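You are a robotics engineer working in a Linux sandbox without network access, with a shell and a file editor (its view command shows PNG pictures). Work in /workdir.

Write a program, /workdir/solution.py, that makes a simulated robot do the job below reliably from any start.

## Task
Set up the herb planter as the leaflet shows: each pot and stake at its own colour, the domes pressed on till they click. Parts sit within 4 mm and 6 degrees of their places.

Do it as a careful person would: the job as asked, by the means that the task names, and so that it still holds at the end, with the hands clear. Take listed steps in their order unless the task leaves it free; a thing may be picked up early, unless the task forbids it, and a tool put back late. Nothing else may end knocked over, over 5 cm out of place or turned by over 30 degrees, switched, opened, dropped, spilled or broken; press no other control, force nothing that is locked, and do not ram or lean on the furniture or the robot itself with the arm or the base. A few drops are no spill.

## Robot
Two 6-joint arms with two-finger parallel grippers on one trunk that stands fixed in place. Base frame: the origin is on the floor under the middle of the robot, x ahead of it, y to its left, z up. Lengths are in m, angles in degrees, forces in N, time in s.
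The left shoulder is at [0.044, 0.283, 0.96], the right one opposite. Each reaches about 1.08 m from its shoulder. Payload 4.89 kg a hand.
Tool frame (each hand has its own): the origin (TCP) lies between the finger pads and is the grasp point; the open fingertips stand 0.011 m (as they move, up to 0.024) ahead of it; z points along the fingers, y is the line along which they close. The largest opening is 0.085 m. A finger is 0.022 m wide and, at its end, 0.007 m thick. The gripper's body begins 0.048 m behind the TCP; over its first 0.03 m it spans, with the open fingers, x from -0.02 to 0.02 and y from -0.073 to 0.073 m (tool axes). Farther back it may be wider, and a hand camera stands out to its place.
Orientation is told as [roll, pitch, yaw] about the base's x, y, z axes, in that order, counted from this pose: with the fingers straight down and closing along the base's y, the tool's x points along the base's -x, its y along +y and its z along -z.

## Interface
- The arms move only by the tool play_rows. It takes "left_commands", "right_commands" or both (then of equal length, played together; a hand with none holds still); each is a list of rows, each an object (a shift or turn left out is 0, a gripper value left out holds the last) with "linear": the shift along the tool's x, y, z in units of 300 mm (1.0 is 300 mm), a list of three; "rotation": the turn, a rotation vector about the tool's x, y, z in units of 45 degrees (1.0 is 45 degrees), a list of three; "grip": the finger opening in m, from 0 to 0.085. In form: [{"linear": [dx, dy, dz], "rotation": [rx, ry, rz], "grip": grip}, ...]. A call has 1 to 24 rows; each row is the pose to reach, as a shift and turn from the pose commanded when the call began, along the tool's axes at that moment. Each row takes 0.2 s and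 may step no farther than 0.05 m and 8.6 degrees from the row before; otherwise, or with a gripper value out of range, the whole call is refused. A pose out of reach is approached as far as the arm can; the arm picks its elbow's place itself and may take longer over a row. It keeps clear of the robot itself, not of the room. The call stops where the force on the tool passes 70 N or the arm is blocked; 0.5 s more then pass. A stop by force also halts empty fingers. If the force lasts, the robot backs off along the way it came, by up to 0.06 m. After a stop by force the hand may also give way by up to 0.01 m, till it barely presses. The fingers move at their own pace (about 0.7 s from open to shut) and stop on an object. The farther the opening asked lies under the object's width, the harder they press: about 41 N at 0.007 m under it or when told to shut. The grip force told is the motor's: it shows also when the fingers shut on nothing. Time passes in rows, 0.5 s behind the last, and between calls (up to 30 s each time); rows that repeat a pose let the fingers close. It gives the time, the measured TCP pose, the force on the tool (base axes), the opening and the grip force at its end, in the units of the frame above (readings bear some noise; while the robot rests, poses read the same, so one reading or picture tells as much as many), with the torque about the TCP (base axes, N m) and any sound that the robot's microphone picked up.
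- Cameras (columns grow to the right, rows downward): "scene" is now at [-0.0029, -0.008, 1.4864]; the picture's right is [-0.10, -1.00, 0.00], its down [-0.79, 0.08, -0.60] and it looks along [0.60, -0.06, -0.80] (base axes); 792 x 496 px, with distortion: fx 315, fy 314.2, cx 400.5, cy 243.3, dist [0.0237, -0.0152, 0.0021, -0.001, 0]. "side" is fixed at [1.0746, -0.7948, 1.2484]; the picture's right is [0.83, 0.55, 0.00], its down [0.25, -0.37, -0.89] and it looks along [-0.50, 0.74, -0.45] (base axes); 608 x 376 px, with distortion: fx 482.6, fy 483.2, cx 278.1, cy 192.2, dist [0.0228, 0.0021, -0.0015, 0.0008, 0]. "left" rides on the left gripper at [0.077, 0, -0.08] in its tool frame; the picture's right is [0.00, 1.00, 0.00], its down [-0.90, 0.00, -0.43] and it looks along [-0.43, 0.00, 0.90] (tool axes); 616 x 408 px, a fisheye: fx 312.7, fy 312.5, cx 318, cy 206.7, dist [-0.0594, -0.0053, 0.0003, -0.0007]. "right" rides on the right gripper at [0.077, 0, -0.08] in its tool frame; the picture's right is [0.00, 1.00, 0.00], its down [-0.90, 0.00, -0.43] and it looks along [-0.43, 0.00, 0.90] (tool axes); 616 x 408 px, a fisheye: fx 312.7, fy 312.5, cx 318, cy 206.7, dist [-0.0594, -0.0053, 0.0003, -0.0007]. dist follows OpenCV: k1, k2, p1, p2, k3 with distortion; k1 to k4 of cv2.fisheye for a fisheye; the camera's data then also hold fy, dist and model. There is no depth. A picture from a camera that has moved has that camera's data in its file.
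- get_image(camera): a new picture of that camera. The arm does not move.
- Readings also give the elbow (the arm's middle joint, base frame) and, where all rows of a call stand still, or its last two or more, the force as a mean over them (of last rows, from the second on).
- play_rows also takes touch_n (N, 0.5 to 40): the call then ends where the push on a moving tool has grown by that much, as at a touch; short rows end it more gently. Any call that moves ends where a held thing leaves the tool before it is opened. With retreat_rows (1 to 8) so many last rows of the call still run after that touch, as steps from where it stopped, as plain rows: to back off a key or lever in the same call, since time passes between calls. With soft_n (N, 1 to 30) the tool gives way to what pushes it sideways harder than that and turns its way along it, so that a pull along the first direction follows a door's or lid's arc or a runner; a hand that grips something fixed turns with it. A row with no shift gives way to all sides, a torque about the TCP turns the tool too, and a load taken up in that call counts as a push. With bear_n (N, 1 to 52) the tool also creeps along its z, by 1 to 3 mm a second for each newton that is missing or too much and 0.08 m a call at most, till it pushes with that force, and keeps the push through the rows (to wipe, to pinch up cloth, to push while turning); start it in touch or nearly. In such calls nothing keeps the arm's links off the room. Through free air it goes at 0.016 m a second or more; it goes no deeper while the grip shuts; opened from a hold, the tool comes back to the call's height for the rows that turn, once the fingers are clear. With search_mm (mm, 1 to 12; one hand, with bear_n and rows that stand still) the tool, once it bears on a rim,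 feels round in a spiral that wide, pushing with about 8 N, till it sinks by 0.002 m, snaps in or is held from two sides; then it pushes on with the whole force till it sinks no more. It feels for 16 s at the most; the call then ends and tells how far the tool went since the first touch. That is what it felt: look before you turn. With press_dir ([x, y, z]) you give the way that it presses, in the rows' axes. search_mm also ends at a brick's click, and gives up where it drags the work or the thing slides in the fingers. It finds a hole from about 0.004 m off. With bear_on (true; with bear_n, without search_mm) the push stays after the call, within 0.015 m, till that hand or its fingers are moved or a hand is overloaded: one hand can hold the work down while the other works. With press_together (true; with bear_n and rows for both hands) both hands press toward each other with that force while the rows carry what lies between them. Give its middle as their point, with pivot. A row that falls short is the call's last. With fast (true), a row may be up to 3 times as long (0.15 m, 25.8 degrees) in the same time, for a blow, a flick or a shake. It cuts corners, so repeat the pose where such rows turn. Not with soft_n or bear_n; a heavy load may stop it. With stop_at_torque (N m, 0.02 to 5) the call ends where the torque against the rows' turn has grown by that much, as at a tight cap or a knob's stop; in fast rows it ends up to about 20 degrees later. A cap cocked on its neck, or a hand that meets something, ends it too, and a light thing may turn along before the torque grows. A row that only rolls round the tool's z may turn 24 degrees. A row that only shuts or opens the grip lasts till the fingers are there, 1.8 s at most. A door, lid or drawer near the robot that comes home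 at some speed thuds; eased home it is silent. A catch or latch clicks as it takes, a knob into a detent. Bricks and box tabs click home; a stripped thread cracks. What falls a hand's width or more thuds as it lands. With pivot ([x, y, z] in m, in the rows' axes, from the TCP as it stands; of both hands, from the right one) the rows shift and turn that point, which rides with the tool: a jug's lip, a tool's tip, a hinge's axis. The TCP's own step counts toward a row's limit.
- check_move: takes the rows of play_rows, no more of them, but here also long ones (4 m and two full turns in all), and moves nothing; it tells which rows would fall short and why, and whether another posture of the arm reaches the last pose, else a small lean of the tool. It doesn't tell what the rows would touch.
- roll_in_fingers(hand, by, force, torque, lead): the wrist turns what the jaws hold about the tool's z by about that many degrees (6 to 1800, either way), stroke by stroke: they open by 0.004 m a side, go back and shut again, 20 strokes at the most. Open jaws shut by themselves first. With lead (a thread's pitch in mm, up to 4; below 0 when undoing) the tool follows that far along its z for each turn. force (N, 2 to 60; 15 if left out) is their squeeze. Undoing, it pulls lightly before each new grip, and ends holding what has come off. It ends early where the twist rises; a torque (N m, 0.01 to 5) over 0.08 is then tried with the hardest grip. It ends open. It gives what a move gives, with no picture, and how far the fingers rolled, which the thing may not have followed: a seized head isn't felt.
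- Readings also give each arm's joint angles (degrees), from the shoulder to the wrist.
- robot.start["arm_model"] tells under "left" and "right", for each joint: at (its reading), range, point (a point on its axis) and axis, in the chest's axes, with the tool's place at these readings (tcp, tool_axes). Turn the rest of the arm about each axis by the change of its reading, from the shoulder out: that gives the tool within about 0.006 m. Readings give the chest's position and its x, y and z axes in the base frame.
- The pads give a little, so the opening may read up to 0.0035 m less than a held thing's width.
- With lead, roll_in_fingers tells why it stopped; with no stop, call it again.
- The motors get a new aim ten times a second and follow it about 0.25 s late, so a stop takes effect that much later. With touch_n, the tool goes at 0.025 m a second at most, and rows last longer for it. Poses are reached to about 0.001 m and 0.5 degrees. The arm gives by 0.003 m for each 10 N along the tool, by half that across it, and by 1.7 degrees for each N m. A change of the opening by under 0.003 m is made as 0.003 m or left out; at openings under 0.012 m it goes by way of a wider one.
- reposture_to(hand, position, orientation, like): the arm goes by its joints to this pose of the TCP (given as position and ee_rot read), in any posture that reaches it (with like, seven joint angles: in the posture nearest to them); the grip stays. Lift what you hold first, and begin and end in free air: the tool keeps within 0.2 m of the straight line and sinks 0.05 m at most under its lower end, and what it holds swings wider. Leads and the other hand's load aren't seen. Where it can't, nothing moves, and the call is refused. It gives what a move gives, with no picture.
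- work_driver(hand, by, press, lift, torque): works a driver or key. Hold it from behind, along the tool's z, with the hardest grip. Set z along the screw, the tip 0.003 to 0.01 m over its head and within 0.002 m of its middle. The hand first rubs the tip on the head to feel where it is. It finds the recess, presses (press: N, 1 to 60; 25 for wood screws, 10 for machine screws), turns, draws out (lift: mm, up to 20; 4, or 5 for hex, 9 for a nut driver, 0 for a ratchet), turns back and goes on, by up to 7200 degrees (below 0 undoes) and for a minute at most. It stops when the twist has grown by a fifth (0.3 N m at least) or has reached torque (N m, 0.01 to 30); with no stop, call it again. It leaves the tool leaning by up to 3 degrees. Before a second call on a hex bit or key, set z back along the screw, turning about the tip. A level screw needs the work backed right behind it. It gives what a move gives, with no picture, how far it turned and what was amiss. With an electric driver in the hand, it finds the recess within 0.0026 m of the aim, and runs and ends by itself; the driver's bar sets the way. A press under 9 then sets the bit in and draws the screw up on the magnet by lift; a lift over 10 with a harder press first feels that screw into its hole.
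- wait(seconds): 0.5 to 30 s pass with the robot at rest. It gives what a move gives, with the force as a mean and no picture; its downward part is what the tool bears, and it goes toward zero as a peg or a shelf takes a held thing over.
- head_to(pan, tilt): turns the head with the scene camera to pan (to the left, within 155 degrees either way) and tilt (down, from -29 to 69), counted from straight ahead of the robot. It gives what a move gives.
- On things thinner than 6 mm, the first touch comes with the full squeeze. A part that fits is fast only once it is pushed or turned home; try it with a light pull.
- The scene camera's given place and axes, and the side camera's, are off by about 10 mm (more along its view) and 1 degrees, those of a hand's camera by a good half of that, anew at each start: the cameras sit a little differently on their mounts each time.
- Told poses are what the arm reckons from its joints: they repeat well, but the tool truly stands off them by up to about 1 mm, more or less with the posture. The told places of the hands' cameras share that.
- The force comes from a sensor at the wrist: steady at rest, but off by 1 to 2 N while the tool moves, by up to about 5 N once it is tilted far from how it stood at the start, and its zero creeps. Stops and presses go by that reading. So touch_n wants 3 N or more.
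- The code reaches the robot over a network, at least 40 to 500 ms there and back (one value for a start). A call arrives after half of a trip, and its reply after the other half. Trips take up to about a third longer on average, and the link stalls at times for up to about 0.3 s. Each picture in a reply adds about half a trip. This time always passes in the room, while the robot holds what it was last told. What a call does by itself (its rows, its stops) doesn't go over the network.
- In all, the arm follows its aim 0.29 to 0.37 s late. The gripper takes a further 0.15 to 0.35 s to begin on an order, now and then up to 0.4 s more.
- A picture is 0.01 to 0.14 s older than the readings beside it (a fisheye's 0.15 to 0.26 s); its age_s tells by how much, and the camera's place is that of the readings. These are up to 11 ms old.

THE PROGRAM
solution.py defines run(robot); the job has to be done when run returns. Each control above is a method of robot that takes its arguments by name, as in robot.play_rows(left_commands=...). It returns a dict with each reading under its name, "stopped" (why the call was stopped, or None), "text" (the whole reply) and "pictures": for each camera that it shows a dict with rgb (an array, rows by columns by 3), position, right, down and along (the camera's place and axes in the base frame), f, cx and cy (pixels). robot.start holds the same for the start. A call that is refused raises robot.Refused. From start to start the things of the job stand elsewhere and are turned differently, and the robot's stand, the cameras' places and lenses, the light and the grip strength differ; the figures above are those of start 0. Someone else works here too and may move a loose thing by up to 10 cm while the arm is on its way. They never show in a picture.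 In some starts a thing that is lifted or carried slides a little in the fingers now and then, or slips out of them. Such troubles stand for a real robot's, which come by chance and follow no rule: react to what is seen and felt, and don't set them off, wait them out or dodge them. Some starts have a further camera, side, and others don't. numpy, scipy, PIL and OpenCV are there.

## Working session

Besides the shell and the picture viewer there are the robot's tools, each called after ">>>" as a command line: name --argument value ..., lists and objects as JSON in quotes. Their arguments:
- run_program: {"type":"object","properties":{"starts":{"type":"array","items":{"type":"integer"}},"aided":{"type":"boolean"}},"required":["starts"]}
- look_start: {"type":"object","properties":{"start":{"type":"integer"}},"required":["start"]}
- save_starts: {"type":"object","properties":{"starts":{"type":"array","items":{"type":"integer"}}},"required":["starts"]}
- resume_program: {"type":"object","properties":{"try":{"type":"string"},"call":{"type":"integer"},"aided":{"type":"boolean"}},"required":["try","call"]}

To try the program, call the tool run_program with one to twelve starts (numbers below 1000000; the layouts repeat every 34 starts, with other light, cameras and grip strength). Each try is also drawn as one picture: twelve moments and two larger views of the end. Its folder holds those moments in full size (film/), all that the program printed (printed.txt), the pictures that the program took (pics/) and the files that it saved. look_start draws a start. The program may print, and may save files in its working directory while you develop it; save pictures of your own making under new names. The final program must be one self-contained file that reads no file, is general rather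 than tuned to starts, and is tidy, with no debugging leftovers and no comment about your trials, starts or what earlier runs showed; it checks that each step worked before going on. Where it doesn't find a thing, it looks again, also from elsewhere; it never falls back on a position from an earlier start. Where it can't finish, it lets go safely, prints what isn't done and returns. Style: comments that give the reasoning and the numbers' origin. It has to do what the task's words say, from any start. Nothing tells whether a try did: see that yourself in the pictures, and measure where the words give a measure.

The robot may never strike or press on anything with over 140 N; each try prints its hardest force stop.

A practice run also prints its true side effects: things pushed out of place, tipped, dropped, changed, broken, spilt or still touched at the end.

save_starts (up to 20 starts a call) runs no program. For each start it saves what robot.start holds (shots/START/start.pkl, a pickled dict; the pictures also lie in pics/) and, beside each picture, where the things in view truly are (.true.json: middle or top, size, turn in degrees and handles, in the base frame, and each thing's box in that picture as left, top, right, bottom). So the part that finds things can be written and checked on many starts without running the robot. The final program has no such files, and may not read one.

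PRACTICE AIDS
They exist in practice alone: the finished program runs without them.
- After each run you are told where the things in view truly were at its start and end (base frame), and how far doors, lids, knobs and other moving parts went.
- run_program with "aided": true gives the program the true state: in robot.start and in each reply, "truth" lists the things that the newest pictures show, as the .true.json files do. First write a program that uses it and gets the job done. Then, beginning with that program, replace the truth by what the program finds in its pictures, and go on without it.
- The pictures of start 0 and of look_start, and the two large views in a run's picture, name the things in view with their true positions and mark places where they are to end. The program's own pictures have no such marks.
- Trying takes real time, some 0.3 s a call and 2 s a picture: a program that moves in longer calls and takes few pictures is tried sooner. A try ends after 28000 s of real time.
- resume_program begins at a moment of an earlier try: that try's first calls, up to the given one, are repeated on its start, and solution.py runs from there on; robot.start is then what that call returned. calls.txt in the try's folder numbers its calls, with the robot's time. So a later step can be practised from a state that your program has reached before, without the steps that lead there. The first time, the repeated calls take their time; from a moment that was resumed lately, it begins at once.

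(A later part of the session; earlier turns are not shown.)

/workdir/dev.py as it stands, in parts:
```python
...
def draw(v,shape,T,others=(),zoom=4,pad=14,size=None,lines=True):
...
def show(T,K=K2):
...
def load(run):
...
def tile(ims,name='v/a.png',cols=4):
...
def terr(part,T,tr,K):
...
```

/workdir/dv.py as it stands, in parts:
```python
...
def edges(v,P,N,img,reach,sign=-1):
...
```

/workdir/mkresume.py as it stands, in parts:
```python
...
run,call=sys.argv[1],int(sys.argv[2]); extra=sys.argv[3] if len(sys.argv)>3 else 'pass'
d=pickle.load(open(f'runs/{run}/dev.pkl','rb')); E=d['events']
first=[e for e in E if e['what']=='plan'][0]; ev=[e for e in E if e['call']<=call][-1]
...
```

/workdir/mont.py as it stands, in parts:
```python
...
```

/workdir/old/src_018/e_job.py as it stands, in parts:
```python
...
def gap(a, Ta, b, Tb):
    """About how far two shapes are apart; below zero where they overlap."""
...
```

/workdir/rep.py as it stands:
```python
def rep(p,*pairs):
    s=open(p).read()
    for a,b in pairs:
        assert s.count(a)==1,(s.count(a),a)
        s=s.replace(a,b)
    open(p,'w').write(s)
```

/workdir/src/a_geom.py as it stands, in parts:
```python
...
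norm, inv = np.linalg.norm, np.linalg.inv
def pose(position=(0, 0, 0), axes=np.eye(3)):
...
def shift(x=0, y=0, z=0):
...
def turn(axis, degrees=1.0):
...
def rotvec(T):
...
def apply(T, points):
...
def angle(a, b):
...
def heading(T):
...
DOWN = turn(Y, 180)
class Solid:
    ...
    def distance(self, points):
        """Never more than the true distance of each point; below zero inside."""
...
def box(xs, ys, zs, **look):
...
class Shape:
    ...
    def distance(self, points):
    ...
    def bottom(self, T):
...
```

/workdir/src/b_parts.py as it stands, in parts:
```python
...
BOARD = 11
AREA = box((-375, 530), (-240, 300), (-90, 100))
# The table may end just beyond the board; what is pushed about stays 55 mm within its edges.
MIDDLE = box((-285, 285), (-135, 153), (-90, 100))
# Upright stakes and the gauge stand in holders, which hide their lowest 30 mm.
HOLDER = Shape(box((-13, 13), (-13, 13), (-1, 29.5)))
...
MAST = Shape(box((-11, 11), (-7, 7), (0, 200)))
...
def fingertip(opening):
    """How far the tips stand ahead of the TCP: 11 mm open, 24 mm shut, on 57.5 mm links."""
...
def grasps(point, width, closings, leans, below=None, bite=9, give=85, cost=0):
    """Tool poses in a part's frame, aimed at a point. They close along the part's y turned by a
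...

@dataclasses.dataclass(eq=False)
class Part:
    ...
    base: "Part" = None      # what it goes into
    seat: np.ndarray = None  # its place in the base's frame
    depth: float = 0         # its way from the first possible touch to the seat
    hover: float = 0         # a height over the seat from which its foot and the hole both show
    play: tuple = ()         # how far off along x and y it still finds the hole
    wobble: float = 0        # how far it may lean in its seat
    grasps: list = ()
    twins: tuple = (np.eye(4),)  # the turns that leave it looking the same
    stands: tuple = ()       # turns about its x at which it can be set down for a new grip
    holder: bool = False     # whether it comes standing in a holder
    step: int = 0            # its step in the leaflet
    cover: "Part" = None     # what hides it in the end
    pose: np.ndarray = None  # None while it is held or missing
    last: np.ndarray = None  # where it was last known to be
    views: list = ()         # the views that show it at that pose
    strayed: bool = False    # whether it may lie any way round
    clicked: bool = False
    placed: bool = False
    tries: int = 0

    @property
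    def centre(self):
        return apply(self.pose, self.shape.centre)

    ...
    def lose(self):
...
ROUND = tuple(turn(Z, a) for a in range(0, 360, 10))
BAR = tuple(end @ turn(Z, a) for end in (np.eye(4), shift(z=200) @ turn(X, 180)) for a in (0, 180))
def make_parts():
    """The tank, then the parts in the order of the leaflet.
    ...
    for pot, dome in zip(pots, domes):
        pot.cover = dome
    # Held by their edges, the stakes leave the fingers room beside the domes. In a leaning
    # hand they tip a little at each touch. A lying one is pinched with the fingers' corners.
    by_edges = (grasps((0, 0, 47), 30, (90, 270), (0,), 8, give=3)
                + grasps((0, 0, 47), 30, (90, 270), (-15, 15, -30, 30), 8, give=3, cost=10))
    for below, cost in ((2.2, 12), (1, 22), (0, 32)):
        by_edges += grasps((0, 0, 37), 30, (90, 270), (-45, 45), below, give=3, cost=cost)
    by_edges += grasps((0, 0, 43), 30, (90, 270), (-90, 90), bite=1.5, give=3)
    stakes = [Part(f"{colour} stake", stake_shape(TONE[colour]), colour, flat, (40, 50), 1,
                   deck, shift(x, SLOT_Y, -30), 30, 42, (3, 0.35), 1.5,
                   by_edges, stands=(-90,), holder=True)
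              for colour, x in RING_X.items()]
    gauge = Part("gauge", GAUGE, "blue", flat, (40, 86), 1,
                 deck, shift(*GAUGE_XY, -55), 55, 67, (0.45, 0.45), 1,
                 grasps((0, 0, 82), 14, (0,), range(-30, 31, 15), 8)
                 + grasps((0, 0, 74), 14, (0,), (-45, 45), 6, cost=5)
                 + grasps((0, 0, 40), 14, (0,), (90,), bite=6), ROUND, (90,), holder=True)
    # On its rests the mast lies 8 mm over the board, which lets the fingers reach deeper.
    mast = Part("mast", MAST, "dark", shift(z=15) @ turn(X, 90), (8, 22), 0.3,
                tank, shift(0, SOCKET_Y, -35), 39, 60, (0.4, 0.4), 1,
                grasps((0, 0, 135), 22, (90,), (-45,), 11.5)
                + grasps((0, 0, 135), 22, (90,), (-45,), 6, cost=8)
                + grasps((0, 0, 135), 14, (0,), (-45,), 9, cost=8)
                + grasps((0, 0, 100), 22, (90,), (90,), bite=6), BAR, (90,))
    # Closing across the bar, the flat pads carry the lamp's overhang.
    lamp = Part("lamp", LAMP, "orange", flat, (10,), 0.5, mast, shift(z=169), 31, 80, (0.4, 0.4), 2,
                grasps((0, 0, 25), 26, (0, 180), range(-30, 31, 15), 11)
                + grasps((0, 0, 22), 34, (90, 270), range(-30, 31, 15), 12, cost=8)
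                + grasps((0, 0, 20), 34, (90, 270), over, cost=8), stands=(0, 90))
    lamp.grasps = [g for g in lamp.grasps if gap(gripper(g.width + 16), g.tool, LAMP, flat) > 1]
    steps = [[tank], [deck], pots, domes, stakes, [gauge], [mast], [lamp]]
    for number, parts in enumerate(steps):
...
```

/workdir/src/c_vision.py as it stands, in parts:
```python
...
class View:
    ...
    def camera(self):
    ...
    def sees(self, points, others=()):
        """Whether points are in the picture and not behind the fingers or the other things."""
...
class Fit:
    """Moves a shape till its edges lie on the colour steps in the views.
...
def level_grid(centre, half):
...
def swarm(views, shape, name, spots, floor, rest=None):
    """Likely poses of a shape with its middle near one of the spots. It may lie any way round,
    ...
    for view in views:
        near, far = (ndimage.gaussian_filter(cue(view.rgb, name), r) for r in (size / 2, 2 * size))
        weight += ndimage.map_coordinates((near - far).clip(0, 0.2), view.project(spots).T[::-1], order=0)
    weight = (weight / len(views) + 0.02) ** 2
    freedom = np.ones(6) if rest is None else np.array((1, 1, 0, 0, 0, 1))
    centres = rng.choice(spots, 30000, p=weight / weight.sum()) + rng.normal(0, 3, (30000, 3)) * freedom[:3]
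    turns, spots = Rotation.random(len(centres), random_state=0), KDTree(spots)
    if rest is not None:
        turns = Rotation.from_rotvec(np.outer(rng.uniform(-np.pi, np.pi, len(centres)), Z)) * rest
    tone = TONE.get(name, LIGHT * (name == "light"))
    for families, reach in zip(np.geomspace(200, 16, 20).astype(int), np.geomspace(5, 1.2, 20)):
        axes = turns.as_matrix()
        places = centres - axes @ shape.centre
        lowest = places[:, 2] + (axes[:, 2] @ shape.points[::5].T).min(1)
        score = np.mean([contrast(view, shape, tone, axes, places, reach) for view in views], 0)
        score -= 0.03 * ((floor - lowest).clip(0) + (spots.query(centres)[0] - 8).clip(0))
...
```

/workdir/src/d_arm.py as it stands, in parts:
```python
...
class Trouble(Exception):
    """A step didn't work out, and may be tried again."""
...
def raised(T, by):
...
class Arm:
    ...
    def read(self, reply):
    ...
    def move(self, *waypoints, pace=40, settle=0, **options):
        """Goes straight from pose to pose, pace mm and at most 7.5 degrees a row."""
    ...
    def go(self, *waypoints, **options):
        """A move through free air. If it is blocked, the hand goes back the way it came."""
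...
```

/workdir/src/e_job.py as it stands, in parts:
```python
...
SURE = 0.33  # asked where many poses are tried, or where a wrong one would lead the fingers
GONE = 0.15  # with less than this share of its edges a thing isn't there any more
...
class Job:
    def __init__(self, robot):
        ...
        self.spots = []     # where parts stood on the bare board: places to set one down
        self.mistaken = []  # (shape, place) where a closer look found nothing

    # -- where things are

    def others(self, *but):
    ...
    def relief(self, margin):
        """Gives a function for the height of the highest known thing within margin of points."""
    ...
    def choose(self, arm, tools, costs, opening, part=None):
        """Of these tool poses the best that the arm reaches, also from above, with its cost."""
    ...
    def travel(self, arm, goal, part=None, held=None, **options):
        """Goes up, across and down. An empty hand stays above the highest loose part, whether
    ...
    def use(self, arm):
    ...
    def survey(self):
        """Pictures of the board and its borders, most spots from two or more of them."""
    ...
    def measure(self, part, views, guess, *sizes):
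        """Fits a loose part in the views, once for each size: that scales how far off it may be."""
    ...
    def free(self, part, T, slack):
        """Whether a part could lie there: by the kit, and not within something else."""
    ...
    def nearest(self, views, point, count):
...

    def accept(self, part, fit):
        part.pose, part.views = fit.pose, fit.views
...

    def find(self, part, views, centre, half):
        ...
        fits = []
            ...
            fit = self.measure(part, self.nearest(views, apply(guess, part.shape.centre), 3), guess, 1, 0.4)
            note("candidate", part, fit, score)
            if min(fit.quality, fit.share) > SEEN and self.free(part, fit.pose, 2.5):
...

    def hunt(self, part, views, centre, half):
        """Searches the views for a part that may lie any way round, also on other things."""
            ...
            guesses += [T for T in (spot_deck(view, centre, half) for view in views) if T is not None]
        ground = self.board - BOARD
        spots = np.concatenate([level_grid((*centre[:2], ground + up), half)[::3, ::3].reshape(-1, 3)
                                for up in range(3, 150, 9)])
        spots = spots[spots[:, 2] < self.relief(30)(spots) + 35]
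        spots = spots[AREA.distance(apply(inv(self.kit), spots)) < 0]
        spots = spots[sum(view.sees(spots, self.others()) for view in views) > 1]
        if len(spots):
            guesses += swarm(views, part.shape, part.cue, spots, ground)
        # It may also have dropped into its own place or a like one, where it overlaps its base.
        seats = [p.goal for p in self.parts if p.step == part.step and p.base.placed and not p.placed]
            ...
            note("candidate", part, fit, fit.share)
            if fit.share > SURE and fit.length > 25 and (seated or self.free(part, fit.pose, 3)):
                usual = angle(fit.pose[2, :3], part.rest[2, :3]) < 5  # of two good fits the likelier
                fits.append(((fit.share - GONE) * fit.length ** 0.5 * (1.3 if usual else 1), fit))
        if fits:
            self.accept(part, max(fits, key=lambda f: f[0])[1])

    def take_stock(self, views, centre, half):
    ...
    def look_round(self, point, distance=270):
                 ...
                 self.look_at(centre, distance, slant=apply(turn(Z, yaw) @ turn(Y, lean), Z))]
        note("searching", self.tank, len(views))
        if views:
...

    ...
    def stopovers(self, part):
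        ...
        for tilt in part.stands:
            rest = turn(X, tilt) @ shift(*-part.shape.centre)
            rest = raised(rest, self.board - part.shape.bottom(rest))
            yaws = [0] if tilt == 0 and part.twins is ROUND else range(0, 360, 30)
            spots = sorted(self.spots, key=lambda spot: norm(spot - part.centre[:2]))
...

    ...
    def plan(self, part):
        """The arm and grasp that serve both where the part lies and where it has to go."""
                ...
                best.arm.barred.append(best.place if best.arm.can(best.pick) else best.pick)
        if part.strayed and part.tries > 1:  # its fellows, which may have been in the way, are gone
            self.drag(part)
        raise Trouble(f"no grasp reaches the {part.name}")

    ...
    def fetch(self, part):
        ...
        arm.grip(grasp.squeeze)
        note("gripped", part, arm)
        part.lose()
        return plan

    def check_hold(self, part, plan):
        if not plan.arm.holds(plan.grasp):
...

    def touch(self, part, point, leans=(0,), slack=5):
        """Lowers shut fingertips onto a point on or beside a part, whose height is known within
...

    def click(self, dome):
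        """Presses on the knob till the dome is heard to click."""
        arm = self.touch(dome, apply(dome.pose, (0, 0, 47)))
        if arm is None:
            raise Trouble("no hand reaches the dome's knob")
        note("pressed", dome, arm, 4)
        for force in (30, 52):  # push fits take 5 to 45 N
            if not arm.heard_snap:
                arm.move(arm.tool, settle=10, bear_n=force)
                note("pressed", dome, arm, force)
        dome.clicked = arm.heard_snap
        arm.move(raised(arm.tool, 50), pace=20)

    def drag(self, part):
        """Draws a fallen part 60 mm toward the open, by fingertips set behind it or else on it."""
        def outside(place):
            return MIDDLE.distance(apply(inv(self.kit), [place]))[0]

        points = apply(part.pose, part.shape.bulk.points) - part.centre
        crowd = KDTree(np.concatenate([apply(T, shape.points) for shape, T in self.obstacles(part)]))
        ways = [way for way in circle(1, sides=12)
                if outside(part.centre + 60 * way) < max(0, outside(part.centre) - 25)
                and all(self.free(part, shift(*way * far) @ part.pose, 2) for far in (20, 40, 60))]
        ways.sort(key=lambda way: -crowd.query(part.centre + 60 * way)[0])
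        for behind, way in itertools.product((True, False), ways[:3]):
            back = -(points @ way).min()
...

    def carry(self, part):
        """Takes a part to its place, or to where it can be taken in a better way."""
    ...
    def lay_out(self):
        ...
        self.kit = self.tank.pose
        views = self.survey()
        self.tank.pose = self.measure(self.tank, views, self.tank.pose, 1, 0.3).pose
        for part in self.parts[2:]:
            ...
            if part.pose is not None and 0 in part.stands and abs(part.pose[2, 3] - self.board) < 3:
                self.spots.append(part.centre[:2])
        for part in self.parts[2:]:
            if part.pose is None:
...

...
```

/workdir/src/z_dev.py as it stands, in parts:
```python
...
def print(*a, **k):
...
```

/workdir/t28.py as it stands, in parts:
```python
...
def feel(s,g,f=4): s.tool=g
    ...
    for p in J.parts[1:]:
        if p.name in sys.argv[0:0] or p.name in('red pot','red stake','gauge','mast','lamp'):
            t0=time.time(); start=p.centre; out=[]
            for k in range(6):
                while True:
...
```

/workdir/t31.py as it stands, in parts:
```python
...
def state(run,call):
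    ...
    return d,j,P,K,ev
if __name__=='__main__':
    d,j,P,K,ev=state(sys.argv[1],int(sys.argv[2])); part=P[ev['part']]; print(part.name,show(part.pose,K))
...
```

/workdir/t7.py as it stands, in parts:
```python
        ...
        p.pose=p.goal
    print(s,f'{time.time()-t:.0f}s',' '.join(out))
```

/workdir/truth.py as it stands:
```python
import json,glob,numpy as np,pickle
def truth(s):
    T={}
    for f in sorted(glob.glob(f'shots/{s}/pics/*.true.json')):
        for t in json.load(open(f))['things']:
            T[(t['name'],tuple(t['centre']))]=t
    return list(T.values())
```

```bash
cd /workdir; cat > /tmp/e.py <<'E'
from rep import rep
rep('src/e_job.py',
('''        self.mistaken = []  # (shape, place) where a closer look found nothing
''','''        self.mistaken = []  # (shape, place) where a closer look found nothing
        self.before = []    # views of the board before anything was taken from it
'''),
('''    def accept(self, part, fit):''','''    def resting(self, part, tilt):
        """The part's pose at rest on the board, with its middle over the origin."""
        rest = turn(X, tilt) @ shift(*-part.shape.centre)
        return raised(rest, self.board - part.shape.bottom(rest))

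    def likeness(self, part, fit):
        """Whether a find showed there already while the part still lay somewhere else."""
        origins = [p.origin for p in self.parts if p.shape is part.shape and p.origin is not None]
        if part.origin is None or any(gap(part.shape, T, part.shape, fit.pose) < 5 for T in origins):
            return False
        views = self.nearest(self.before, apply(fit.pose, part.shape.centre), 3)
        return Fit(views, part.shape, fit.pose, (0.5,) * 6).share > 0.6 * fit.share

    def accept(self, part, fit):'''),
('''        ground = self.board - BOARD
        spots = np.concatenate([level_grid((*centre[:2], ground + up), half)[::3, ::3].reshape(-1, 3)
                                for up in range(3, 150, 9)])
        spots = spots[spots[:, 2] < self.relief(30)(spots) + 35]
        spots = spots[AREA.distance(apply(inv(self.kit), spots)) < 0]
        spots = spots[sum(view.sees(spots, self.others()) for view in views) > 1]
        if len(spots):
            guesses += swarm(views, part.shape, part.cue, spots, ground)
''','''        ground, rests = self.board - BOARD, [self.resting(part, tilt) for tilt in part.stands]
        for rest in (None, *rests):
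            heights = ground + np.arange(3, 150, 9) if rest is None else [apply(rest, part.shape.centre)[2]]
            spots = np.concatenate([level_grid((*centre[:2], z), half)[::3, ::3].reshape(-1, 3) for z in heights])
            spots = spots[spots[:, 2] < self.relief(30)(spots) + 35]
            spots = spots[AREA.distance(apply(inv(self.kit), spots)) < 0]
            spots = spots[sum(view.sees(spots, self.others()) for view in views) > 1]
            if len(spots):
                guesses += swarm(views, part.shape, part.cue, spots, ground, rest)
'''),
('''            if fit.share > SURE and fit.length > 25 and (seated or self.free(part, fit.pose, 3)):
                usual = angle(fit.pose[2, :3], part.rest[2, :3]) < 5  # of two good fits the likelier
''','''            if fit.share > SURE and fit.length > 25 and (
                    seated or self.free(part, fit.pose, 3) and not self.likeness(part, fit)):
                # Of two good fits, that in which it lies at rest is the likelier.
                usual = any(angle((fit.pose @ twin)[2, :3], rest[2, :3]) < 7
                            for twin in part.twins for rest in (part.rest, *rests))
'''),
('''            rest = turn(X, tilt) @ shift(*-part.shape.centre)
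            rest = raised(rest, self.board - part.shape.bottom(rest))
            yaws =''','''            rest = self.resting(part, tilt)
            yaws ='''),
('''        note("gripped", part, arm)
        part.lose()
''','''        note("gripped", part, arm)
        if part.origin is None:
            part.origin = part.pose
        part.lose()
'''),
('''        views = self.survey()
        self.tank.pose =''','''        views = self.before = self.survey()
        self.tank.pose ='''))
rep('src/c_vision.py',
('''len(centres)), Z)) * rest
''','''len(centres)), Z))
        turns *= Rotation.from_matrix(rest[:3, :3])
'''))
rep('src/b_parts.py',
('''    last: np.ndarray = None  # where it was last known to be
''','''    last: np.ndarray = None  # where it was last known to be
    origin: np.ndarray = None  # the pose in which it was first taken
'''),
('''turns about its x at which it can be set down for a new grip''','''turns about its x at which it rests, and can be set down'''))
E
python /tmp/e.py; cat > t32.py <<'E'
# replay the hunts of a run after a slip: RUN CALL(trouble) then view ranges
from t31 import *
def replay(run,call,groups):
    d,j,P,K,ev=state(run,call); part=P[ev['part']]; part.pose=None; part.placed=False
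    first=[e for e in d['events'] if e['what']=='plan'][0]
    fo=[e for e in d['events'] if e['what']=='found' and e['part']!='tank'][0]
    j.before=d['v'][range(fo['shot']-7,fo['shot']+1)]; part.origin=first['poses'][part.name]
    for idx in groups:
        views=d['v'][idx]; part.pose=None
        c=np.mean([v.camera[:3,3]+v.camera[:3,2]*(j.board-v.camera[2,3])/v.camera[2,2] for v in views],0)
        got=[]
        def note(w,p,f=None,*a):
            if w=='candidate' and f.share>SURE and f.length>25 and j.free(p,f.pose,3):
                got.append((round(float((f.share-GONE)*f.length**.5),1),'like'*int(j.likeness(p,f)),apply(inv(K)@f.pose,p.shape.centre).round().astype(int).tolist()))
            if w=='found': print('   FOUND',round(f.share,2),round(f.length),f.pose[2,:3],terr(p,f.pose,d['shots'][idx[0]]['truth'],K)[0])
        Job.hunt.__globals__['note']=note
        t=time.time(); print(run,part.name,idx); j.hunt(part,views,c,220)
        u=[]
        for g in sorted(got,reverse=True):
            if not any(norm(np.subtract(g[2],h[2]))<8 for h in u): u.append(g)
        print(f'   {time.time()-t:.0f}s',u[:5],flush=True)
if __name__=='__main__':
    replay('027_start21',389,(range(77,81),range(81,85),range(93,97),range(101,105)))
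E
python t32.py
```

```text
027_start21 mast range(77, 81)
   FOUND 0.57 269 [-0.05  1.    0.  ] [-0.44 -0.85 -0.6 ]
   17s [(6.9, '', [260, 181, 757]), (6.5, 'like', [126, 355, 755]), (6.1, 'like', [148, 355, 755]), (6.1, 'like', [80, 355, 755]), (5.6, 'like', [179, 355, 755])]
027_start21 mast range(81, 85)
   FOUND 0.58 269 [-0.06  1.   -0.  ] [-0.62 -0.77 -0.81]
   18s [(7.0, '', [260, 181, 757]), (6.8, 'like', [115, 355, 755]), (6.1, 'like', [146, 355, 755]), (6.1, 'like', [82, 356, 755]), (5.9, '', [258, 167, 757])]
027_start21 mast range(93, 97)
   FOUND 0.5 304 [0.07 1.   0.  ] [-0.24 -0.38 -0.27]
   18s [(6.2, '', [260, 181, 758]), (5.4, '', [261, 185, 768]), (5.2, '', [255, 140, 762]), (4.9, '', [262, 192, 758]), (4.5, 'like', [127, 353, 761])]
027_start21 mast range(101, 105)
   FOUND 0.48 305 [-0.07  1.    0.  ] [ 0.02 -0.47 -0.  ]
   18s [(5.7, '', [263, 179, 758]), (4.5, '', [249, 151, 761]), (4.3, 'like', [127, 353, 761]), (4.3, '', [270, 196, 758]), (4.1, '', [256, 163, 758])]
```

```bash
cd /workdir; cat > t33.py <<'E'
# replay every hunt after a slip in the given runs
from t32 import *
for run in sys.argv[1:]:
    d=pickle.load(open(f'runs/{run}/dev.pkl','rb')); E=d['events']; seen=0
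    for i,e in enumerate(E[:-1]):
        if e['what']=='trouble' and e['poses'][e['part']] is None:
            s=[x for x in E[i:] if x['what']=='searching'][0]
            if s['shot']-e['shot']==4 and seen<3:
                seen+=1
                try: replay(run,e['call'],[range(e['shot']+1,s['shot']+1)])
                except Exception as x: print(run,'failed',repr(x))
E
(python t33.py 023_start15 023_start9 024_start21 024_start9 024_start27 > /tmp/a.txt 2>&1 &) ; timeout 560 python t33.py 024_start17 018_start5 027_start30 027_start31 017_start0 > /tmp/b.txt 2>&1; sleep 15; cat /tmp/a.txt /tmp/b.txt | cut -c1-200
```

```text
023_start15 green pot range(29, 33)
   FOUND 0.46 242 [-0.05  0.71  0.7 ] [ 0.19  0.06 -0.7 ]
   35s [(4.7, '', [-197, 120, 781])]
023_start15 yellow pot range(42, 46)
   FOUND 0.49 201 [-0.1   0.97  0.24] [-0.32 -0.53 -0.44]
   36s [(4.9, '', [-204, 43, 773])]
023_start9 yellow pot range(33, 37)
   FOUND 0.59 136 [0.01 0.   1.  ] [ 1.32 -0.84 -1.49]
   36s [(5.2, '', [-316, -4, 776]), (4.0, '', [-174, 32, 772]), (2.1, '', [-324, -4, 779])]
024_start21 deck range(26, 30)
   FOUND 0.72 1610 [-0.    0.01  1.  ] [ 0.47  0.14 -0.18]
   31s [(22.9, '', [2, 1, 773]), (10.6, '', [2, 1, 755])]
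024_start21 yellow pot range(37, 41)
   FOUND 0.51 199 [0.01 0.97 0.25] [ 0.06 -0.3  -0.27]
   35s [(5.1, '', [-273, -31, 774])]
024_start17 yellow pot range(32, 36)
   FOUND 0.75 268 [ 0.   -0.01  1.  ] [-0.19  0.15  0.48]
   35s [(9.7, '', [-305, -7, 778]), (4.1, '', [-304, -7, 801])]
024_start17 purple pot range(40, 44)
   FOUND 0.62 269 [ 0.   -0.01  1.  ] [0.29 0.36 0.71]
   34s [(7.8, '', [-305, 84, 778])]
018_start5 green pot range(28, 32)
   FOUND 0.42 185 [-0.11  0.97  0.23] [-0.13 -0.47 -0.77]
   37s [(3.7, '', [-287, 62, 773])]
018_start5 mast range(69, 73)
   FOUND 0.43 106 [0.19 0.98 0.01] [ -13.5  -240.18  -49.18]
   20s [(4.0, 'like', [130, 352, 760]), (4.0, 'like', [89, 350, 760]), (3.8, 'like', [106, 352, 762]), (2.8, '', [-11, 57, 754]), (2.4, '', [-48, 57, 755])]
027_start30 dome for the green pot range(41, 45)
   FOUND 0.47 179 [-0.  0.  1.] [0.16 0.18 0.14]
   28s [(4.3, '', [226, 53, 774])]
027_start31 dome for the red pot range(50, 54)
   28s [(6.4, 'like', [429, 75, 762]), (4.7, 'like', [429, 75, 775])]
Traceback (most recent call last):
  File "/workdir/t33.py", line 7, in <module>
    s=[x for x in E[i:] if x['what']=='searching'][0]
      ~~~~~~~~~~~~~~~~~~~~~~~~~~~~~~~~~~~~~~~~~~~~^^^
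IndexError: list index out of range
```

```bash
cd /workdir; cat > /tmp/e.py <<'E'
from rep import rep
rep('src/b_parts.py',
('''@dataclasses.dataclass(eq=False)''','''def lying(tilt, heights, width, closing, below, **options):
    """Grasps from above, at some heights on its axis, for a part that lies turned about its x."""
    return [grasp._replace(tool=turn(X, -tilt) @ grasp.tool) for height in heights
            for grasp in grasps(apply(turn(X, tilt), Z * height), width, (closing,), (0, -30, 30), below, **options)]


@dataclasses.dataclass(eq=False)'''),
('''    by_edges += grasps((0, 0, 43), 30, (90, 270), (-90, 90), bite=1.5, give=3)
''','''    for closing in (0, 180):
        by_edges += lying(-90, (43,), 30, closing + 90, 1.5, give=3) + lying(-90, (28,), 56, closing, 1.5, give=3)
'''),
('''                 + grasps((0, 0, 40), 14, (0,), (90,), bite=6), ROUND''','''                 + lying(90, (15, 40, 75), 14, 90, 6), ROUND'''),
('''                + grasps((0, 0, 135), 14, (0,), (-45,), 9, cost=8)
                + grasps((0, 0, 100), 22, (90,), (90,), bite=6), BAR''','''                + grasps((0, 0, 135), 14, (0,), (-45,), 9, cost=8)
                + lying(90, (100, 70, 40, 15), 22, 90, 6), BAR'''))
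E
python /tmp/e.py; python - <<'E'
import sys; sys.argv=['x']
from t31 import *
P={p.name:p for p in make_parts()}
for n in ('mast','red stake','gauge'):
    for g in P[n].grasps[:4]+P[n].grasps[-4:]: print(n,g.tool[:3,3],g.tool[:3,2],g.tool[:3,1],g.width,g.cost)
E
```

```text
mast [ -0.   -13.42 148.42] [ 0.    0.71 -0.71] [-1.  0.  0.] 22 9.0
mast [ -0.   -18.92 153.92] [ 0.    0.71 -0.71] [-1.  0.  0.] 22 17.0
mast [-16.09   0.   151.09] [ 0.71  0.   -0.71] [0. 1. 0.] 14 17.0
mast [ -0.    18.24 100.  ] [ 0. -1. -0.] [-1.  0. -0.] 22 0.0
mast [ 0.   20.49 28.17] [-0.   -0.87  0.5 ] [-1.  0. -0.] 22 6.0
mast [-0.   18.24 15.  ] [ 0. -1. -0.] [-1.  0. -0.] 22 0.0
mast [-0.   20.49 26.83] [ 0.   -0.87 -0.5 ] [-1.  0. -0.] 22 6.0
mast [ 0.   20.49  3.17] [-0.   -0.87  0.5 ] [-1.  0. -0.] 22 6.0
red stake [-0.   -0.   62.71] [ 0.  0. -1.] [-1.  0.  0.] 30 0.0
red stake [ 0.    0.   62.71] [-0. -0. -1.] [ 1. -0.  0.] 30 0.0
red stake [-0.   -4.76 64.75] [ 0.    0.26 -0.97] [-1.  0.  0.] 30 13.0
red stake [ 0.    4.76 64.75] [-0.   -0.26 -0.97] [ 1. -0.  0.] 30 13.0
red stake [ -0.   -24.53  28.84] [0.   0.87 0.5 ] [ 1. -0. -0.] 30 6.0
red stake [  0.   -18.42  28.  ] [-0.  1. -0.] [-0. -0. -1.] 56 0.0
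red stake [ 12.27 -21.25  28.  ] [-0.5   0.87 -0.  ] [-0. -0. -1.] 56 6.0
red stake [-12.27 -21.25  28.  ] [ 0.5   0.87 -0.  ] [-0. -0. -1.] 56 6.0
gauge [-10.8   0.  100.7] [ 0.5   0.   -0.87] [0. 1. 0.] 14 6.0
gauge [ -4.96   0.   100.49] [ 0.26  0.   -0.97] [0. 1. 0.] 14 3.0
gauge [-0.    0.   98.48] [ 0.  0. -1.] [0. 1. 0.] 14 0.0
gauge [  4.96   0.   100.49] [-0.26  0.   -0.97] [0. 1. 0.] 14 3.0
gauge [ 0.   20.7  28.05] [-0.   -0.87  0.5 ] [-1.  0. -0.] 14 6.0
gauge [-0.   18.48 75.  ] [ 0. -1. -0.] [-1.  0. -0.] 14 0.0
gauge [-0.   20.7  86.95] [ 0.   -0.87 -0.5 ] [-1.  0. -0.] 14 6.0
gauge [ 0.   20.7  63.05] [-0.   -0.87  0.5 ] [-1.  0. -0.] 14 6.0
```

```bash
cd /workdir; cat > /tmp/e.py <<'E'
from rep import rep
rep('src/b_parts.py',
('''    return [grasp._replace(tool=turn(X, -tilt) @ grasp.tool) for height in heights
            for grasp in grasps(apply(turn(X, tilt), Z * height), width, (closing,), (0, -30, 30), below, **options)]
''','''    return [grasp._replace(tool=turn(X, -tilt) @ grasp.tool) for height in heights
            for grasp in grasps(apply(turn(X, tilt), Z * height), width, (closing, closing + 180),
                                (0, -25, 25), below, **options)]
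'''),
('''    for closing in (0, 180):
        by_edges += lying(-90, (43,), 30, closing + 90, 1.5, give=3) + lying(-90, (28,), 56, closing, 1.5, give=3)
''','''    by_edges += lying(-90, (43,), 30, 90, 1.5, give=3) + lying(-90, (28,), 56, 0, 1.5, give=3, cost=5)
'''))
E
python /tmp/e.py; cat > t34.py <<'E'
from t31 import *
for run,call in (('027_start21',463),('027_start21',490),('027_start21',560)):
    d,j,P,K,ev=state(run,call); part=P[ev['part']]; part.pose=j.measure(part,d['v'][range(ev['shot']-3,ev['shot']+1)],pose(part.centre[:2].tolist()+[0])@turn(Z,heading(pose(axes=np.c_[np.cross(Z,part.pose[:3,2]),Z,Z])))@j.resting(part,90),.3).pose; print(show(part.pose,K),part.pose[2,:3])
    for _ in range(4):
        t=time.time()
        try: pl=j.plan(part)
        except Trouble as x: print(x); break
        j.active=pl.arm; part.pose=pl.place@inv(pl.grasp.tool)
        print('  ',pl.arm.side,round(pl.cost,1),pl.grasp.tool[:3,3],'lean',angle(pl.pick[:3,2],-Z).round(),angle(pl.place[:3,2],-Z).round(),'->',show(part.pose,K),pl.final,f'{time.time()-t:.1f}s')
        if pl.final: break
E
python t34.py; sed -i "s/in('red pot','red stake','gauge','mast','lamp')/in('red stake','gauge','mast')/; s/range(6):\$/range(8):/" t28.py; (timeout 1500 python t28.py 1 0 > /tmp/a.txt 2>&1 &); (timeout 1500 python t28.py 2 9 > /tmp/b.txt 2>&1 &); sleep 420; cat /tmp/a.txt /tmp/b.txt
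```

```text
[247.8   81.73 757.66] r[  7.46 123.69 123.64] [-0.  1. -0.]
   right 29.9 [ -0.   -18.92 153.92] lean 45.0 45.0 -> [  1.51 197.72 780.48] r[-0.03  0.01 -0.32] True 0.9s
[293.97 273.92 757.5 ] r[ 89.18 -14.35 -14.28] [ 0.  1. -0.]
   right 7.8 [ 0.   18.24 40.  ] lean 0.0 0.0 -> [-246.79  -13.79  757.63] r[ 15.74 119.25 119.25] False 8.2s
   left 30.3 [ -0.   -18.92 153.92] lean 45.0 45.0 -> [  1.51 197.72 780.48] r[-0.03  0.01 -0.32] True 1.4s
[212.22  90.53 757.41] r[ 28.77 110.93 110.92] [-0.  1.  0.]
   right 7.5 [ 0.   18.24 40.  ] lean 0.0 0.0 -> [-246.79  -13.79  757.63] r[ 15.74 119.25 119.25] False 6.5s
   left 30.3 [ -0.   -18.92 153.92] lean 45.0 45.0 -> [  1.51 197.72 780.48] r[-0.03  0.01 -0.32] True 1.3s
0 red stake 84s sF sF sF F F sF sF sF
0 gauge 159s F F sF bsF sF F sF sF
0 mast 66s F sF F sF sF sF sF F
9 red stake 129s F sF osF sF sF sF sF oF
9 gauge 97s F sF F F sF sF sF sF
9 mast 49s sF F F sF sF sF sF sF
```

```bash
cd /workdir; pkill -f t28.py; python - <<'E'
import re
from rep import rep
s=open('src/e_job.py').read()
a=s.index('    def touch(self'); b=s.index('    def carry(self')
s=s[:a]+'''    def click(self, dome):
        """Presses on the knob with shut fingertips till the dome is heard to click."""
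        knob = shift(*apply(dome.pose, (0, 0, 47)))
        tools = [knob @ turn(Z, yaw) @ DOWN @ shift(z=-fingertip(0)) for yaw in range(0, 360, 15)]
        for arm in sorted(self.arms, key=lambda arm: arm is not self.active):
            costs = np.array([0.05 * norm(rotvec(inv(arm.tool) @ T)) for T in tools])
            tool = self.choose(arm, tools, costs, 0, dome)[1]
            if tool is not None:
                break
        else:
            raise Trouble("no hand reaches the dome's knob")
        self.use(arm)
        self.travel(arm, raised(tool, 45), settle=4, grip=0)
        arm.heard_snap = False
        arm.go(raised(tool, 6))
        arm.feel(raised(tool, -5))
        note("pressed", dome, arm, 4)
        for force in (30, 52):  # push fits take 5 to 45 N
            if not arm.heard_snap:
                arm.move(arm.tool, settle=10, bear_n=force)
                note("pressed", dome, arm, force)
        dome.clicked = arm.heard_snap
        arm.move(raised(arm.tool, 50), pace=20)

'''+s[b:]
open('src/e_job.py','w').write(s)
rep('src/e_job.py',
('''        if part.strayed and part.tries > 1:  # its fellows, which may have been in the way, are gone
            self.drag(part)
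''','''        part.tries += 2  # this changes only if its fellows make way or it was measured wrongly
'''),
('''                self.spots.append(part.centre[:2])
''','''                self.spots.append(apply(self.kit, apply(inv(self.kit), part.centre).clip(*MIDDLE))[:2])
'''))
rep('src/b_parts.py',
('''# The table may end just beyond the board; what is pushed about stays 55 mm within its edges.
MIDDLE = box((-285, 285), (-135, 153), (-90, 100))
''','''# The table may end just beyond the board, so parts are set down 55 mm within its edges.
MIDDLE = (-285, -135, -90), (285, 153, 100)
'''))
E
sed -n 386,392p runs/027_start21/calls.txt | cut -c1-160; python mkresume.py 027_start21 389 "s.spots = [apply(s.kit, apply(inv(s.kit), np.r_[p, s.board]).clip(*MIDDLE))[:2] for p in s.spots]; part.last = apply(ST['K'], (169, 228, 800)); part.tries = 1"; grep -n "KDTree" src/e_job.py
```

```text
386 729.0 s play_rows
387 732.4 s play_rows
388 733.9 s play_rows
389 736.3 s play_rows
390 736.6 s check_move
391 742.3 s play_rows
392 747.8 s play_rows
```

>>> resume_program --try "027_start21" --call 389 --aided true

```text
start 21: the program ran to its end; ended at 909 s after 76 calls; force stops 0; side effects: none; picture: runs/028_start21/film.png
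truly, at the start (base frame, m): pot deck middle [0.575, -0.125, 0.773], turned -45.0 degrees; basil seedling pot middle [0.476, 0.09, 0.786], turned -45.0 degrees; basil stake middle [0.577, 0.245, 0.779], turned -45.0 degrees; dill seedling pot middle [0.354, 0.085, 0.786], turned -45.0 degrees; dill stake middle [0.509, 0.177, 0.779], turned -45.0 degrees; thyme seedling pot middle [0.417, 0.148, 0.786], turned -45.0 degrees; thyme stake middle [0.611, 0.278, 0.779], turned -45.0 degrees; cress seedling pot middle [0.412, 0.026, 0.786], turned -45.0 degrees; cress stake middle [0.543, 0.211, 0.779], turned -45.0 degrees; water gauge middle [0.861, -0.154, 0.795], turned -45.0 degrees; lamp mast middle [0.947, -0.17, 0.766], turned -45.0 degrees; grow lamp middle [0.779, 0.079, 0.768], turned -45.0 degrees; clear dome middle [0.79, -0.224, 0.774], turned -45.0 degrees; clear dome middle [0.776, -0.419, 0.769], turned 28.0 degrees; clear dome middle [0.867, -0.311, 0.774], turned -25.0 degrees; clear dome middle [0.711, -0.301, 0.774], turned 28.0 degrees
truly, at the end (base frame, m): pot deck middle [0.669, -0.032, 0.821], turned -45.0 degrees; basil seedling pot middle [0.599, 0.05, 0.816], turned -50.0 degrees; basil stake middle [0.57, 0.021, 0.815], turned -46.0 degrees; dill seedling pot middle [0.643, 0.006, 0.816], turned -111.0 degrees; dill stake middle [0.614, -0.023, 0.815], turned -45.0 degrees; thyme seedling pot middle [0.707, -0.058, 0.816], turned -114.0 degrees; thyme stake middle [0.678, -0.088, 0.815], turned -45.0 degrees; cress seedling pot middle [0.752, -0.103, 0.816], turned -85.0 degrees; cress stake middle [0.722, -0.132, 0.815], turned -45.0 degrees; water gauge middle [0.749, -0.152, 0.806], turned 69.0 degrees; lamp mast middle [0.713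, 0.012, 0.881], turned -45.0 degrees; grow lamp middle [0.689, -0.012, 0.967], turned -45.0 degrees; clear dome middle [0.707, -0.058, 0.845], turned -42.0 degrees; clear dome middle [0.599, 0.05, 0.845], turned 62.0 degrees; clear dome middle [0.643, 0.006, 0.845], turned -31.0 degrees; clear dome middle [0.752, -0.103, 0.845], turned 26.0 degrees
The planter is set up.
real 420s cpu 30s shots 16
```

```bash
cd /workdir; grep -v candidate runs/028_start21/log.txt | grep -v "stock\|searching\|base\|hover2" | grep "mast\|lamp\|PRINT\|TEXT" | cut -c1-210 | head -30; for r in runs/027_start{1,2,31} runs/024_start9 runs/028_start21; do grep END $r/log.txt | grep -o "('lamp mast'[^)]*)"; done; grep -n "note(\|shares" src/[a-e]*.py | wc -l
```

```text
[13 756s p3] found mast [247.8  81.2 757.3] t89.9 y173.1 q0.59 sh0.58 L267 [45 59 61 67]  ERR[-0.7 -0.9 -0.5] t90 y173
[13 756s p3] plan mast cost 28.6 right [252.2 127.0 776.3] r[ 40.0  31.0 -90.0] -> [  1.4 178.9 934.4] r[ 35.0 -35.0  85.0] 
[18 792s p4] hover mast [249.5  82.5 753.1] t87.8 y173.2 q0.54 sh0.52 L74 [54]  ERR[ 0.5  0.4 -1.0] t90 y173
[22 800s p4] gripped mast [252.3 127.0 776.6] r[ 40.0  31.0 -91.0] F [ 0.5 -0.5  4.1] op 22.1 
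[26 810s p4] MOVED lamp mast [261.0 181.0 758.0] -> [  2.0 197.0 939.0] t0 y-1
[26 810s p5] held mast [  1.8 197.9 839.9] t0.3 y0.0 q0.66 sh0.63 L51 [66] slide[0.2 0.0 0.1][ 0.1  0.5 -0.4] s0.63/0.64 high None ERR[-0.2  1.1  0.9] t0 y-1
[30 818s p5] peck mast [0.0 0.0] [0.5 0.0 1.1] F [1.2 0.7 1.8] op 22.1 
[33 822s p5] MOVED lamp mast [  2.0 197.0 939.0] -> [  2.0 197.0 881.0] t0 y-1
[33 822s p6] check mast [  1.0 197.7 780.5] t0.6 y-0.3 q0.77 sh0.73 L58 [76] off[ 0.0 -0.1 -0.0][-0.5  0.2  0.0] s0.73/0.73 ERR[-0.4  1.5 -0.5] t0 y-1
[34 828s p6] plan lamp cost 8.7 left [ -2.1 319.9 791.8] r[  1.0 -15.0  -0.0] -> [ -2.3 199.6 989.6] r[ -1.0 -15.0  -0.0] 
[41 838s p8] plan lamp cost 2.3 left [  2.0 319.9 789.8] r[ 1.0 -0.0 -0.0] -> [  0.8 196.5 987.5] r[-0.0  0.0  2.0] 
[45 846s p9] hover lamp [ -0.1 320.3 752.8] t1.0 y-0.0 q0.59 sh0.57 L97 [58]  ERR[-1.1 -0.6  1.2] t0 y-0
[49 853s p9] gripped lamp [ -0.5 319.4 790.3] r[ 1.0  0.0 -0.0] F [ 0.5 -0.7 -0.9] op 25.8 
[52 860s p9] MOVED grow lamp [  1.0 290.0 768.0] -> [   4.0  165.0 1046.0] t1 y3
[52 860s p10] held lamp [   0.5  196.7 1029.0] t0.3 y2.4 q0.52 sh0.50 L60 [52] slide[-0.4  0.3  0.4][-0.1  0.2  0.1] s0.50/0.50 high None ERR[-2.0  0.6  0.2] t1 y3
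[56 868s p10] peck lamp [0.0 0.0] [0.2 0.1 2.7] F [0.2 0.5 0.2] op 25.8 
[57 869s p10] push lamp [0.0 0.0] [-0.0  0.5  2.7] F [0.5 0.5 0.9] op 25.8 
[58 870s p10] push lamp [0.0 0.0] [0.1 0.8 2.6] F [0.0 1.3 9.1] op 25.8 
[61 875s p10] MOVED grow lamp [   4.0  165.0 1046.0] -> [  2.0 162.0 967.0] t3 y-0
[61 875s p11] check lamp [  1.3 193.2 949.4] t2.1 y-0.1 q0.72 sh0.70 L78 [72] off[ 0.7 -1.0 -0.0][ 1.4 -0.0 -2.3] s0.70/0.69 ERR[-0.4  0.0 -1.7] t3 y-0
[74 900s p15] check mast [  0.9 197.7 780.1] t1.7 y-0.6 q0.62 sh0.58 L42 [57 56 74  0] off[-0.1 -0.2 -0.4][ 1.7 -0.1 -0.2] s0.38/0.58 ERR[-1.0 -1.0 -0.9] t1 y-0
[74 900s p15] check lamp [  0.9 193.0 949.8] t2.9 y-0.1 q0.56 sh0.55 L468 [59 49 52 62] off[0.3 0.4 0.7][1.2 0.3 0.5] s0.55/0.56 ERR[-0.8 -0.5 -1.8] t3 y-0
[75 909s p15] PRINT The planter is set up.
[75 909s p15] END [('pot deck', [2, 133, 821], 0), ('basil seedling pot', [-106, 142, 816], 0), ('basil stake', [-106, 101, 815], 0), ('dill seedling pot', [-44, 142, 816], 0), ('dill stake', [-44, 101, 815], 0
('lamp mast', [-1, 194, 881], 1)
('lamp mast', [1, 195, 881], 1)
('lamp mast', [-1, 195, 881], 1)
('lamp mast', [0, 194, 881], 1)
('lamp mast', [2, 196, 881], 1)
24
```

View /workdir/runs/028_start21/film.png

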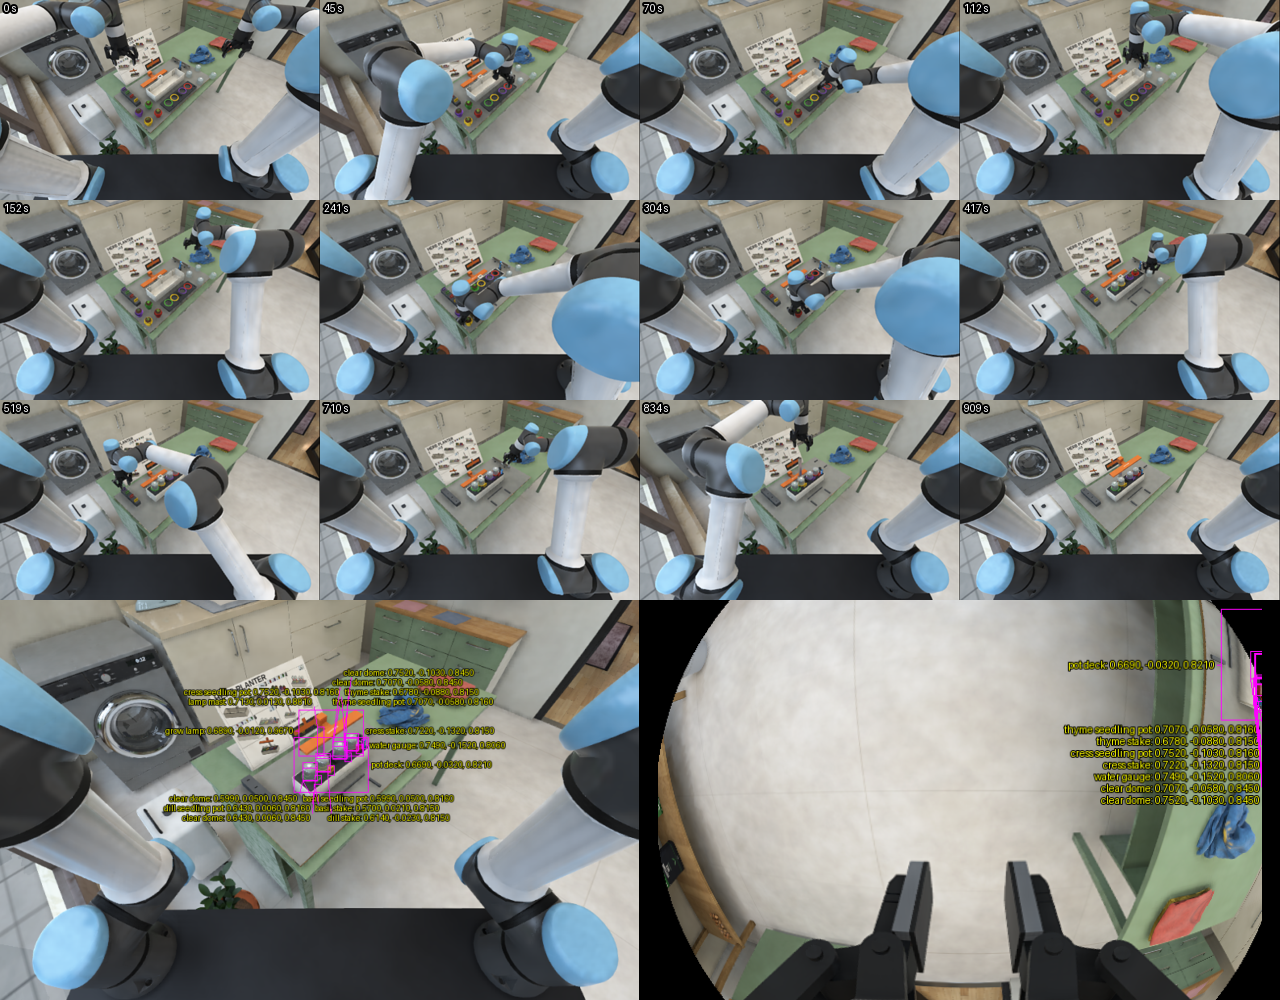

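```bash
cd /workdir; cat > t35.py <<'E'
from dev import *
ims=[]
for run in ('027_start2','028_start21'):
    d=load(run); n=len(d['shots']); T=d['events'][-1]['poses']['mast']
    held=[e for e in d['events'] if e['what']=='held' and e['part']=='mast'][0]
    ims.append(draw(d['v'][held['shot']],MAST,held['pose'],size=380,lines=False))
    for i in range(n-4,n-1):
        if d['shots'][i]['camera']!='scene': ims.append(draw(d['v'][i],MAST,T,size=380,pad=30,lines=False))
tile(ims,'v/a.png',4)
E
python t35.py; cat t7.py | head -40
```

```text
from dev import *
import dev
from truth import truth
class R: pass
NAMES = {'green': 'basil', 'yellow': 'dill', 'purple': 'thyme', 'red': 'cress'}
def setup(s):
    r=R(); r.start=pickle.load(open(f'shots/{s}/start.pkl','rb')); J=Job(r); T=truth(s); J.board=751
    dk=[x for x in T if x['name']=='pot deck'][0]; K=pose(np.multiply(dk['centre'],1e3)*[1,1,0])@turn(Z,dk['yaw'])
    domes=[x for x in T if 'dome' in x['name']]
    for p in J.parts:
        n=p.name.split()
        if n[0]=='tank': p.pose=K@shift(0,132,816); continue
        key = {'deck': 'pot deck', 'gauge': 'water gauge', 'mast': 'lamp mast', 'lamp': 'grow lamp','dome':'x'}.get(n[0]) or NAMES[n[0]] + (' seedling pot' if n[1] == 'pot' else ' stake')
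        x=domes.pop() if key=='x' else [x for x in T if x['name']==key][0]
        c=np.array({'pot': (0, 0, 35), 'deck': (0, 0, 4)}.get(n[-1] if n[0] != 'dome' else '', p.shape.centre),float)
        p.pose=pose(np.multiply(x['centre'],1e3))@turn(Z,x['yaw'])@(turn(X,90) if n[0]=='mast' else np.eye(4))@shift(*-c)
    return J,K
if __name__=='__main__':
  import sys
  for s in map(int,sys.argv[1:]):
    J,K=setup(s); out=[]; t=time.time()
    def note(w,p,cost,arm,g,a,b,final): out.append(f"{p.name[:6]}:{arm.side[0]}{cost:.0f}/{angle(a[:3,2],-Z):.0f}")
    Job.plan.__globals__['note']=note; Arm.can=lambda *a:True; Job.park=lambda *a:None
    J.holders=[p.pose for p in J.parts if p.holder]; J.kit=J.tank.pose
    for p in J.parts[1:]:
        try: J.active=J.plan(p).arm
        except Trouble as e: out.append(str(e).upper())
        p.pose=p.goal
    print(s,f'{time.time()-t:.0f}s',' '.join(out))
```

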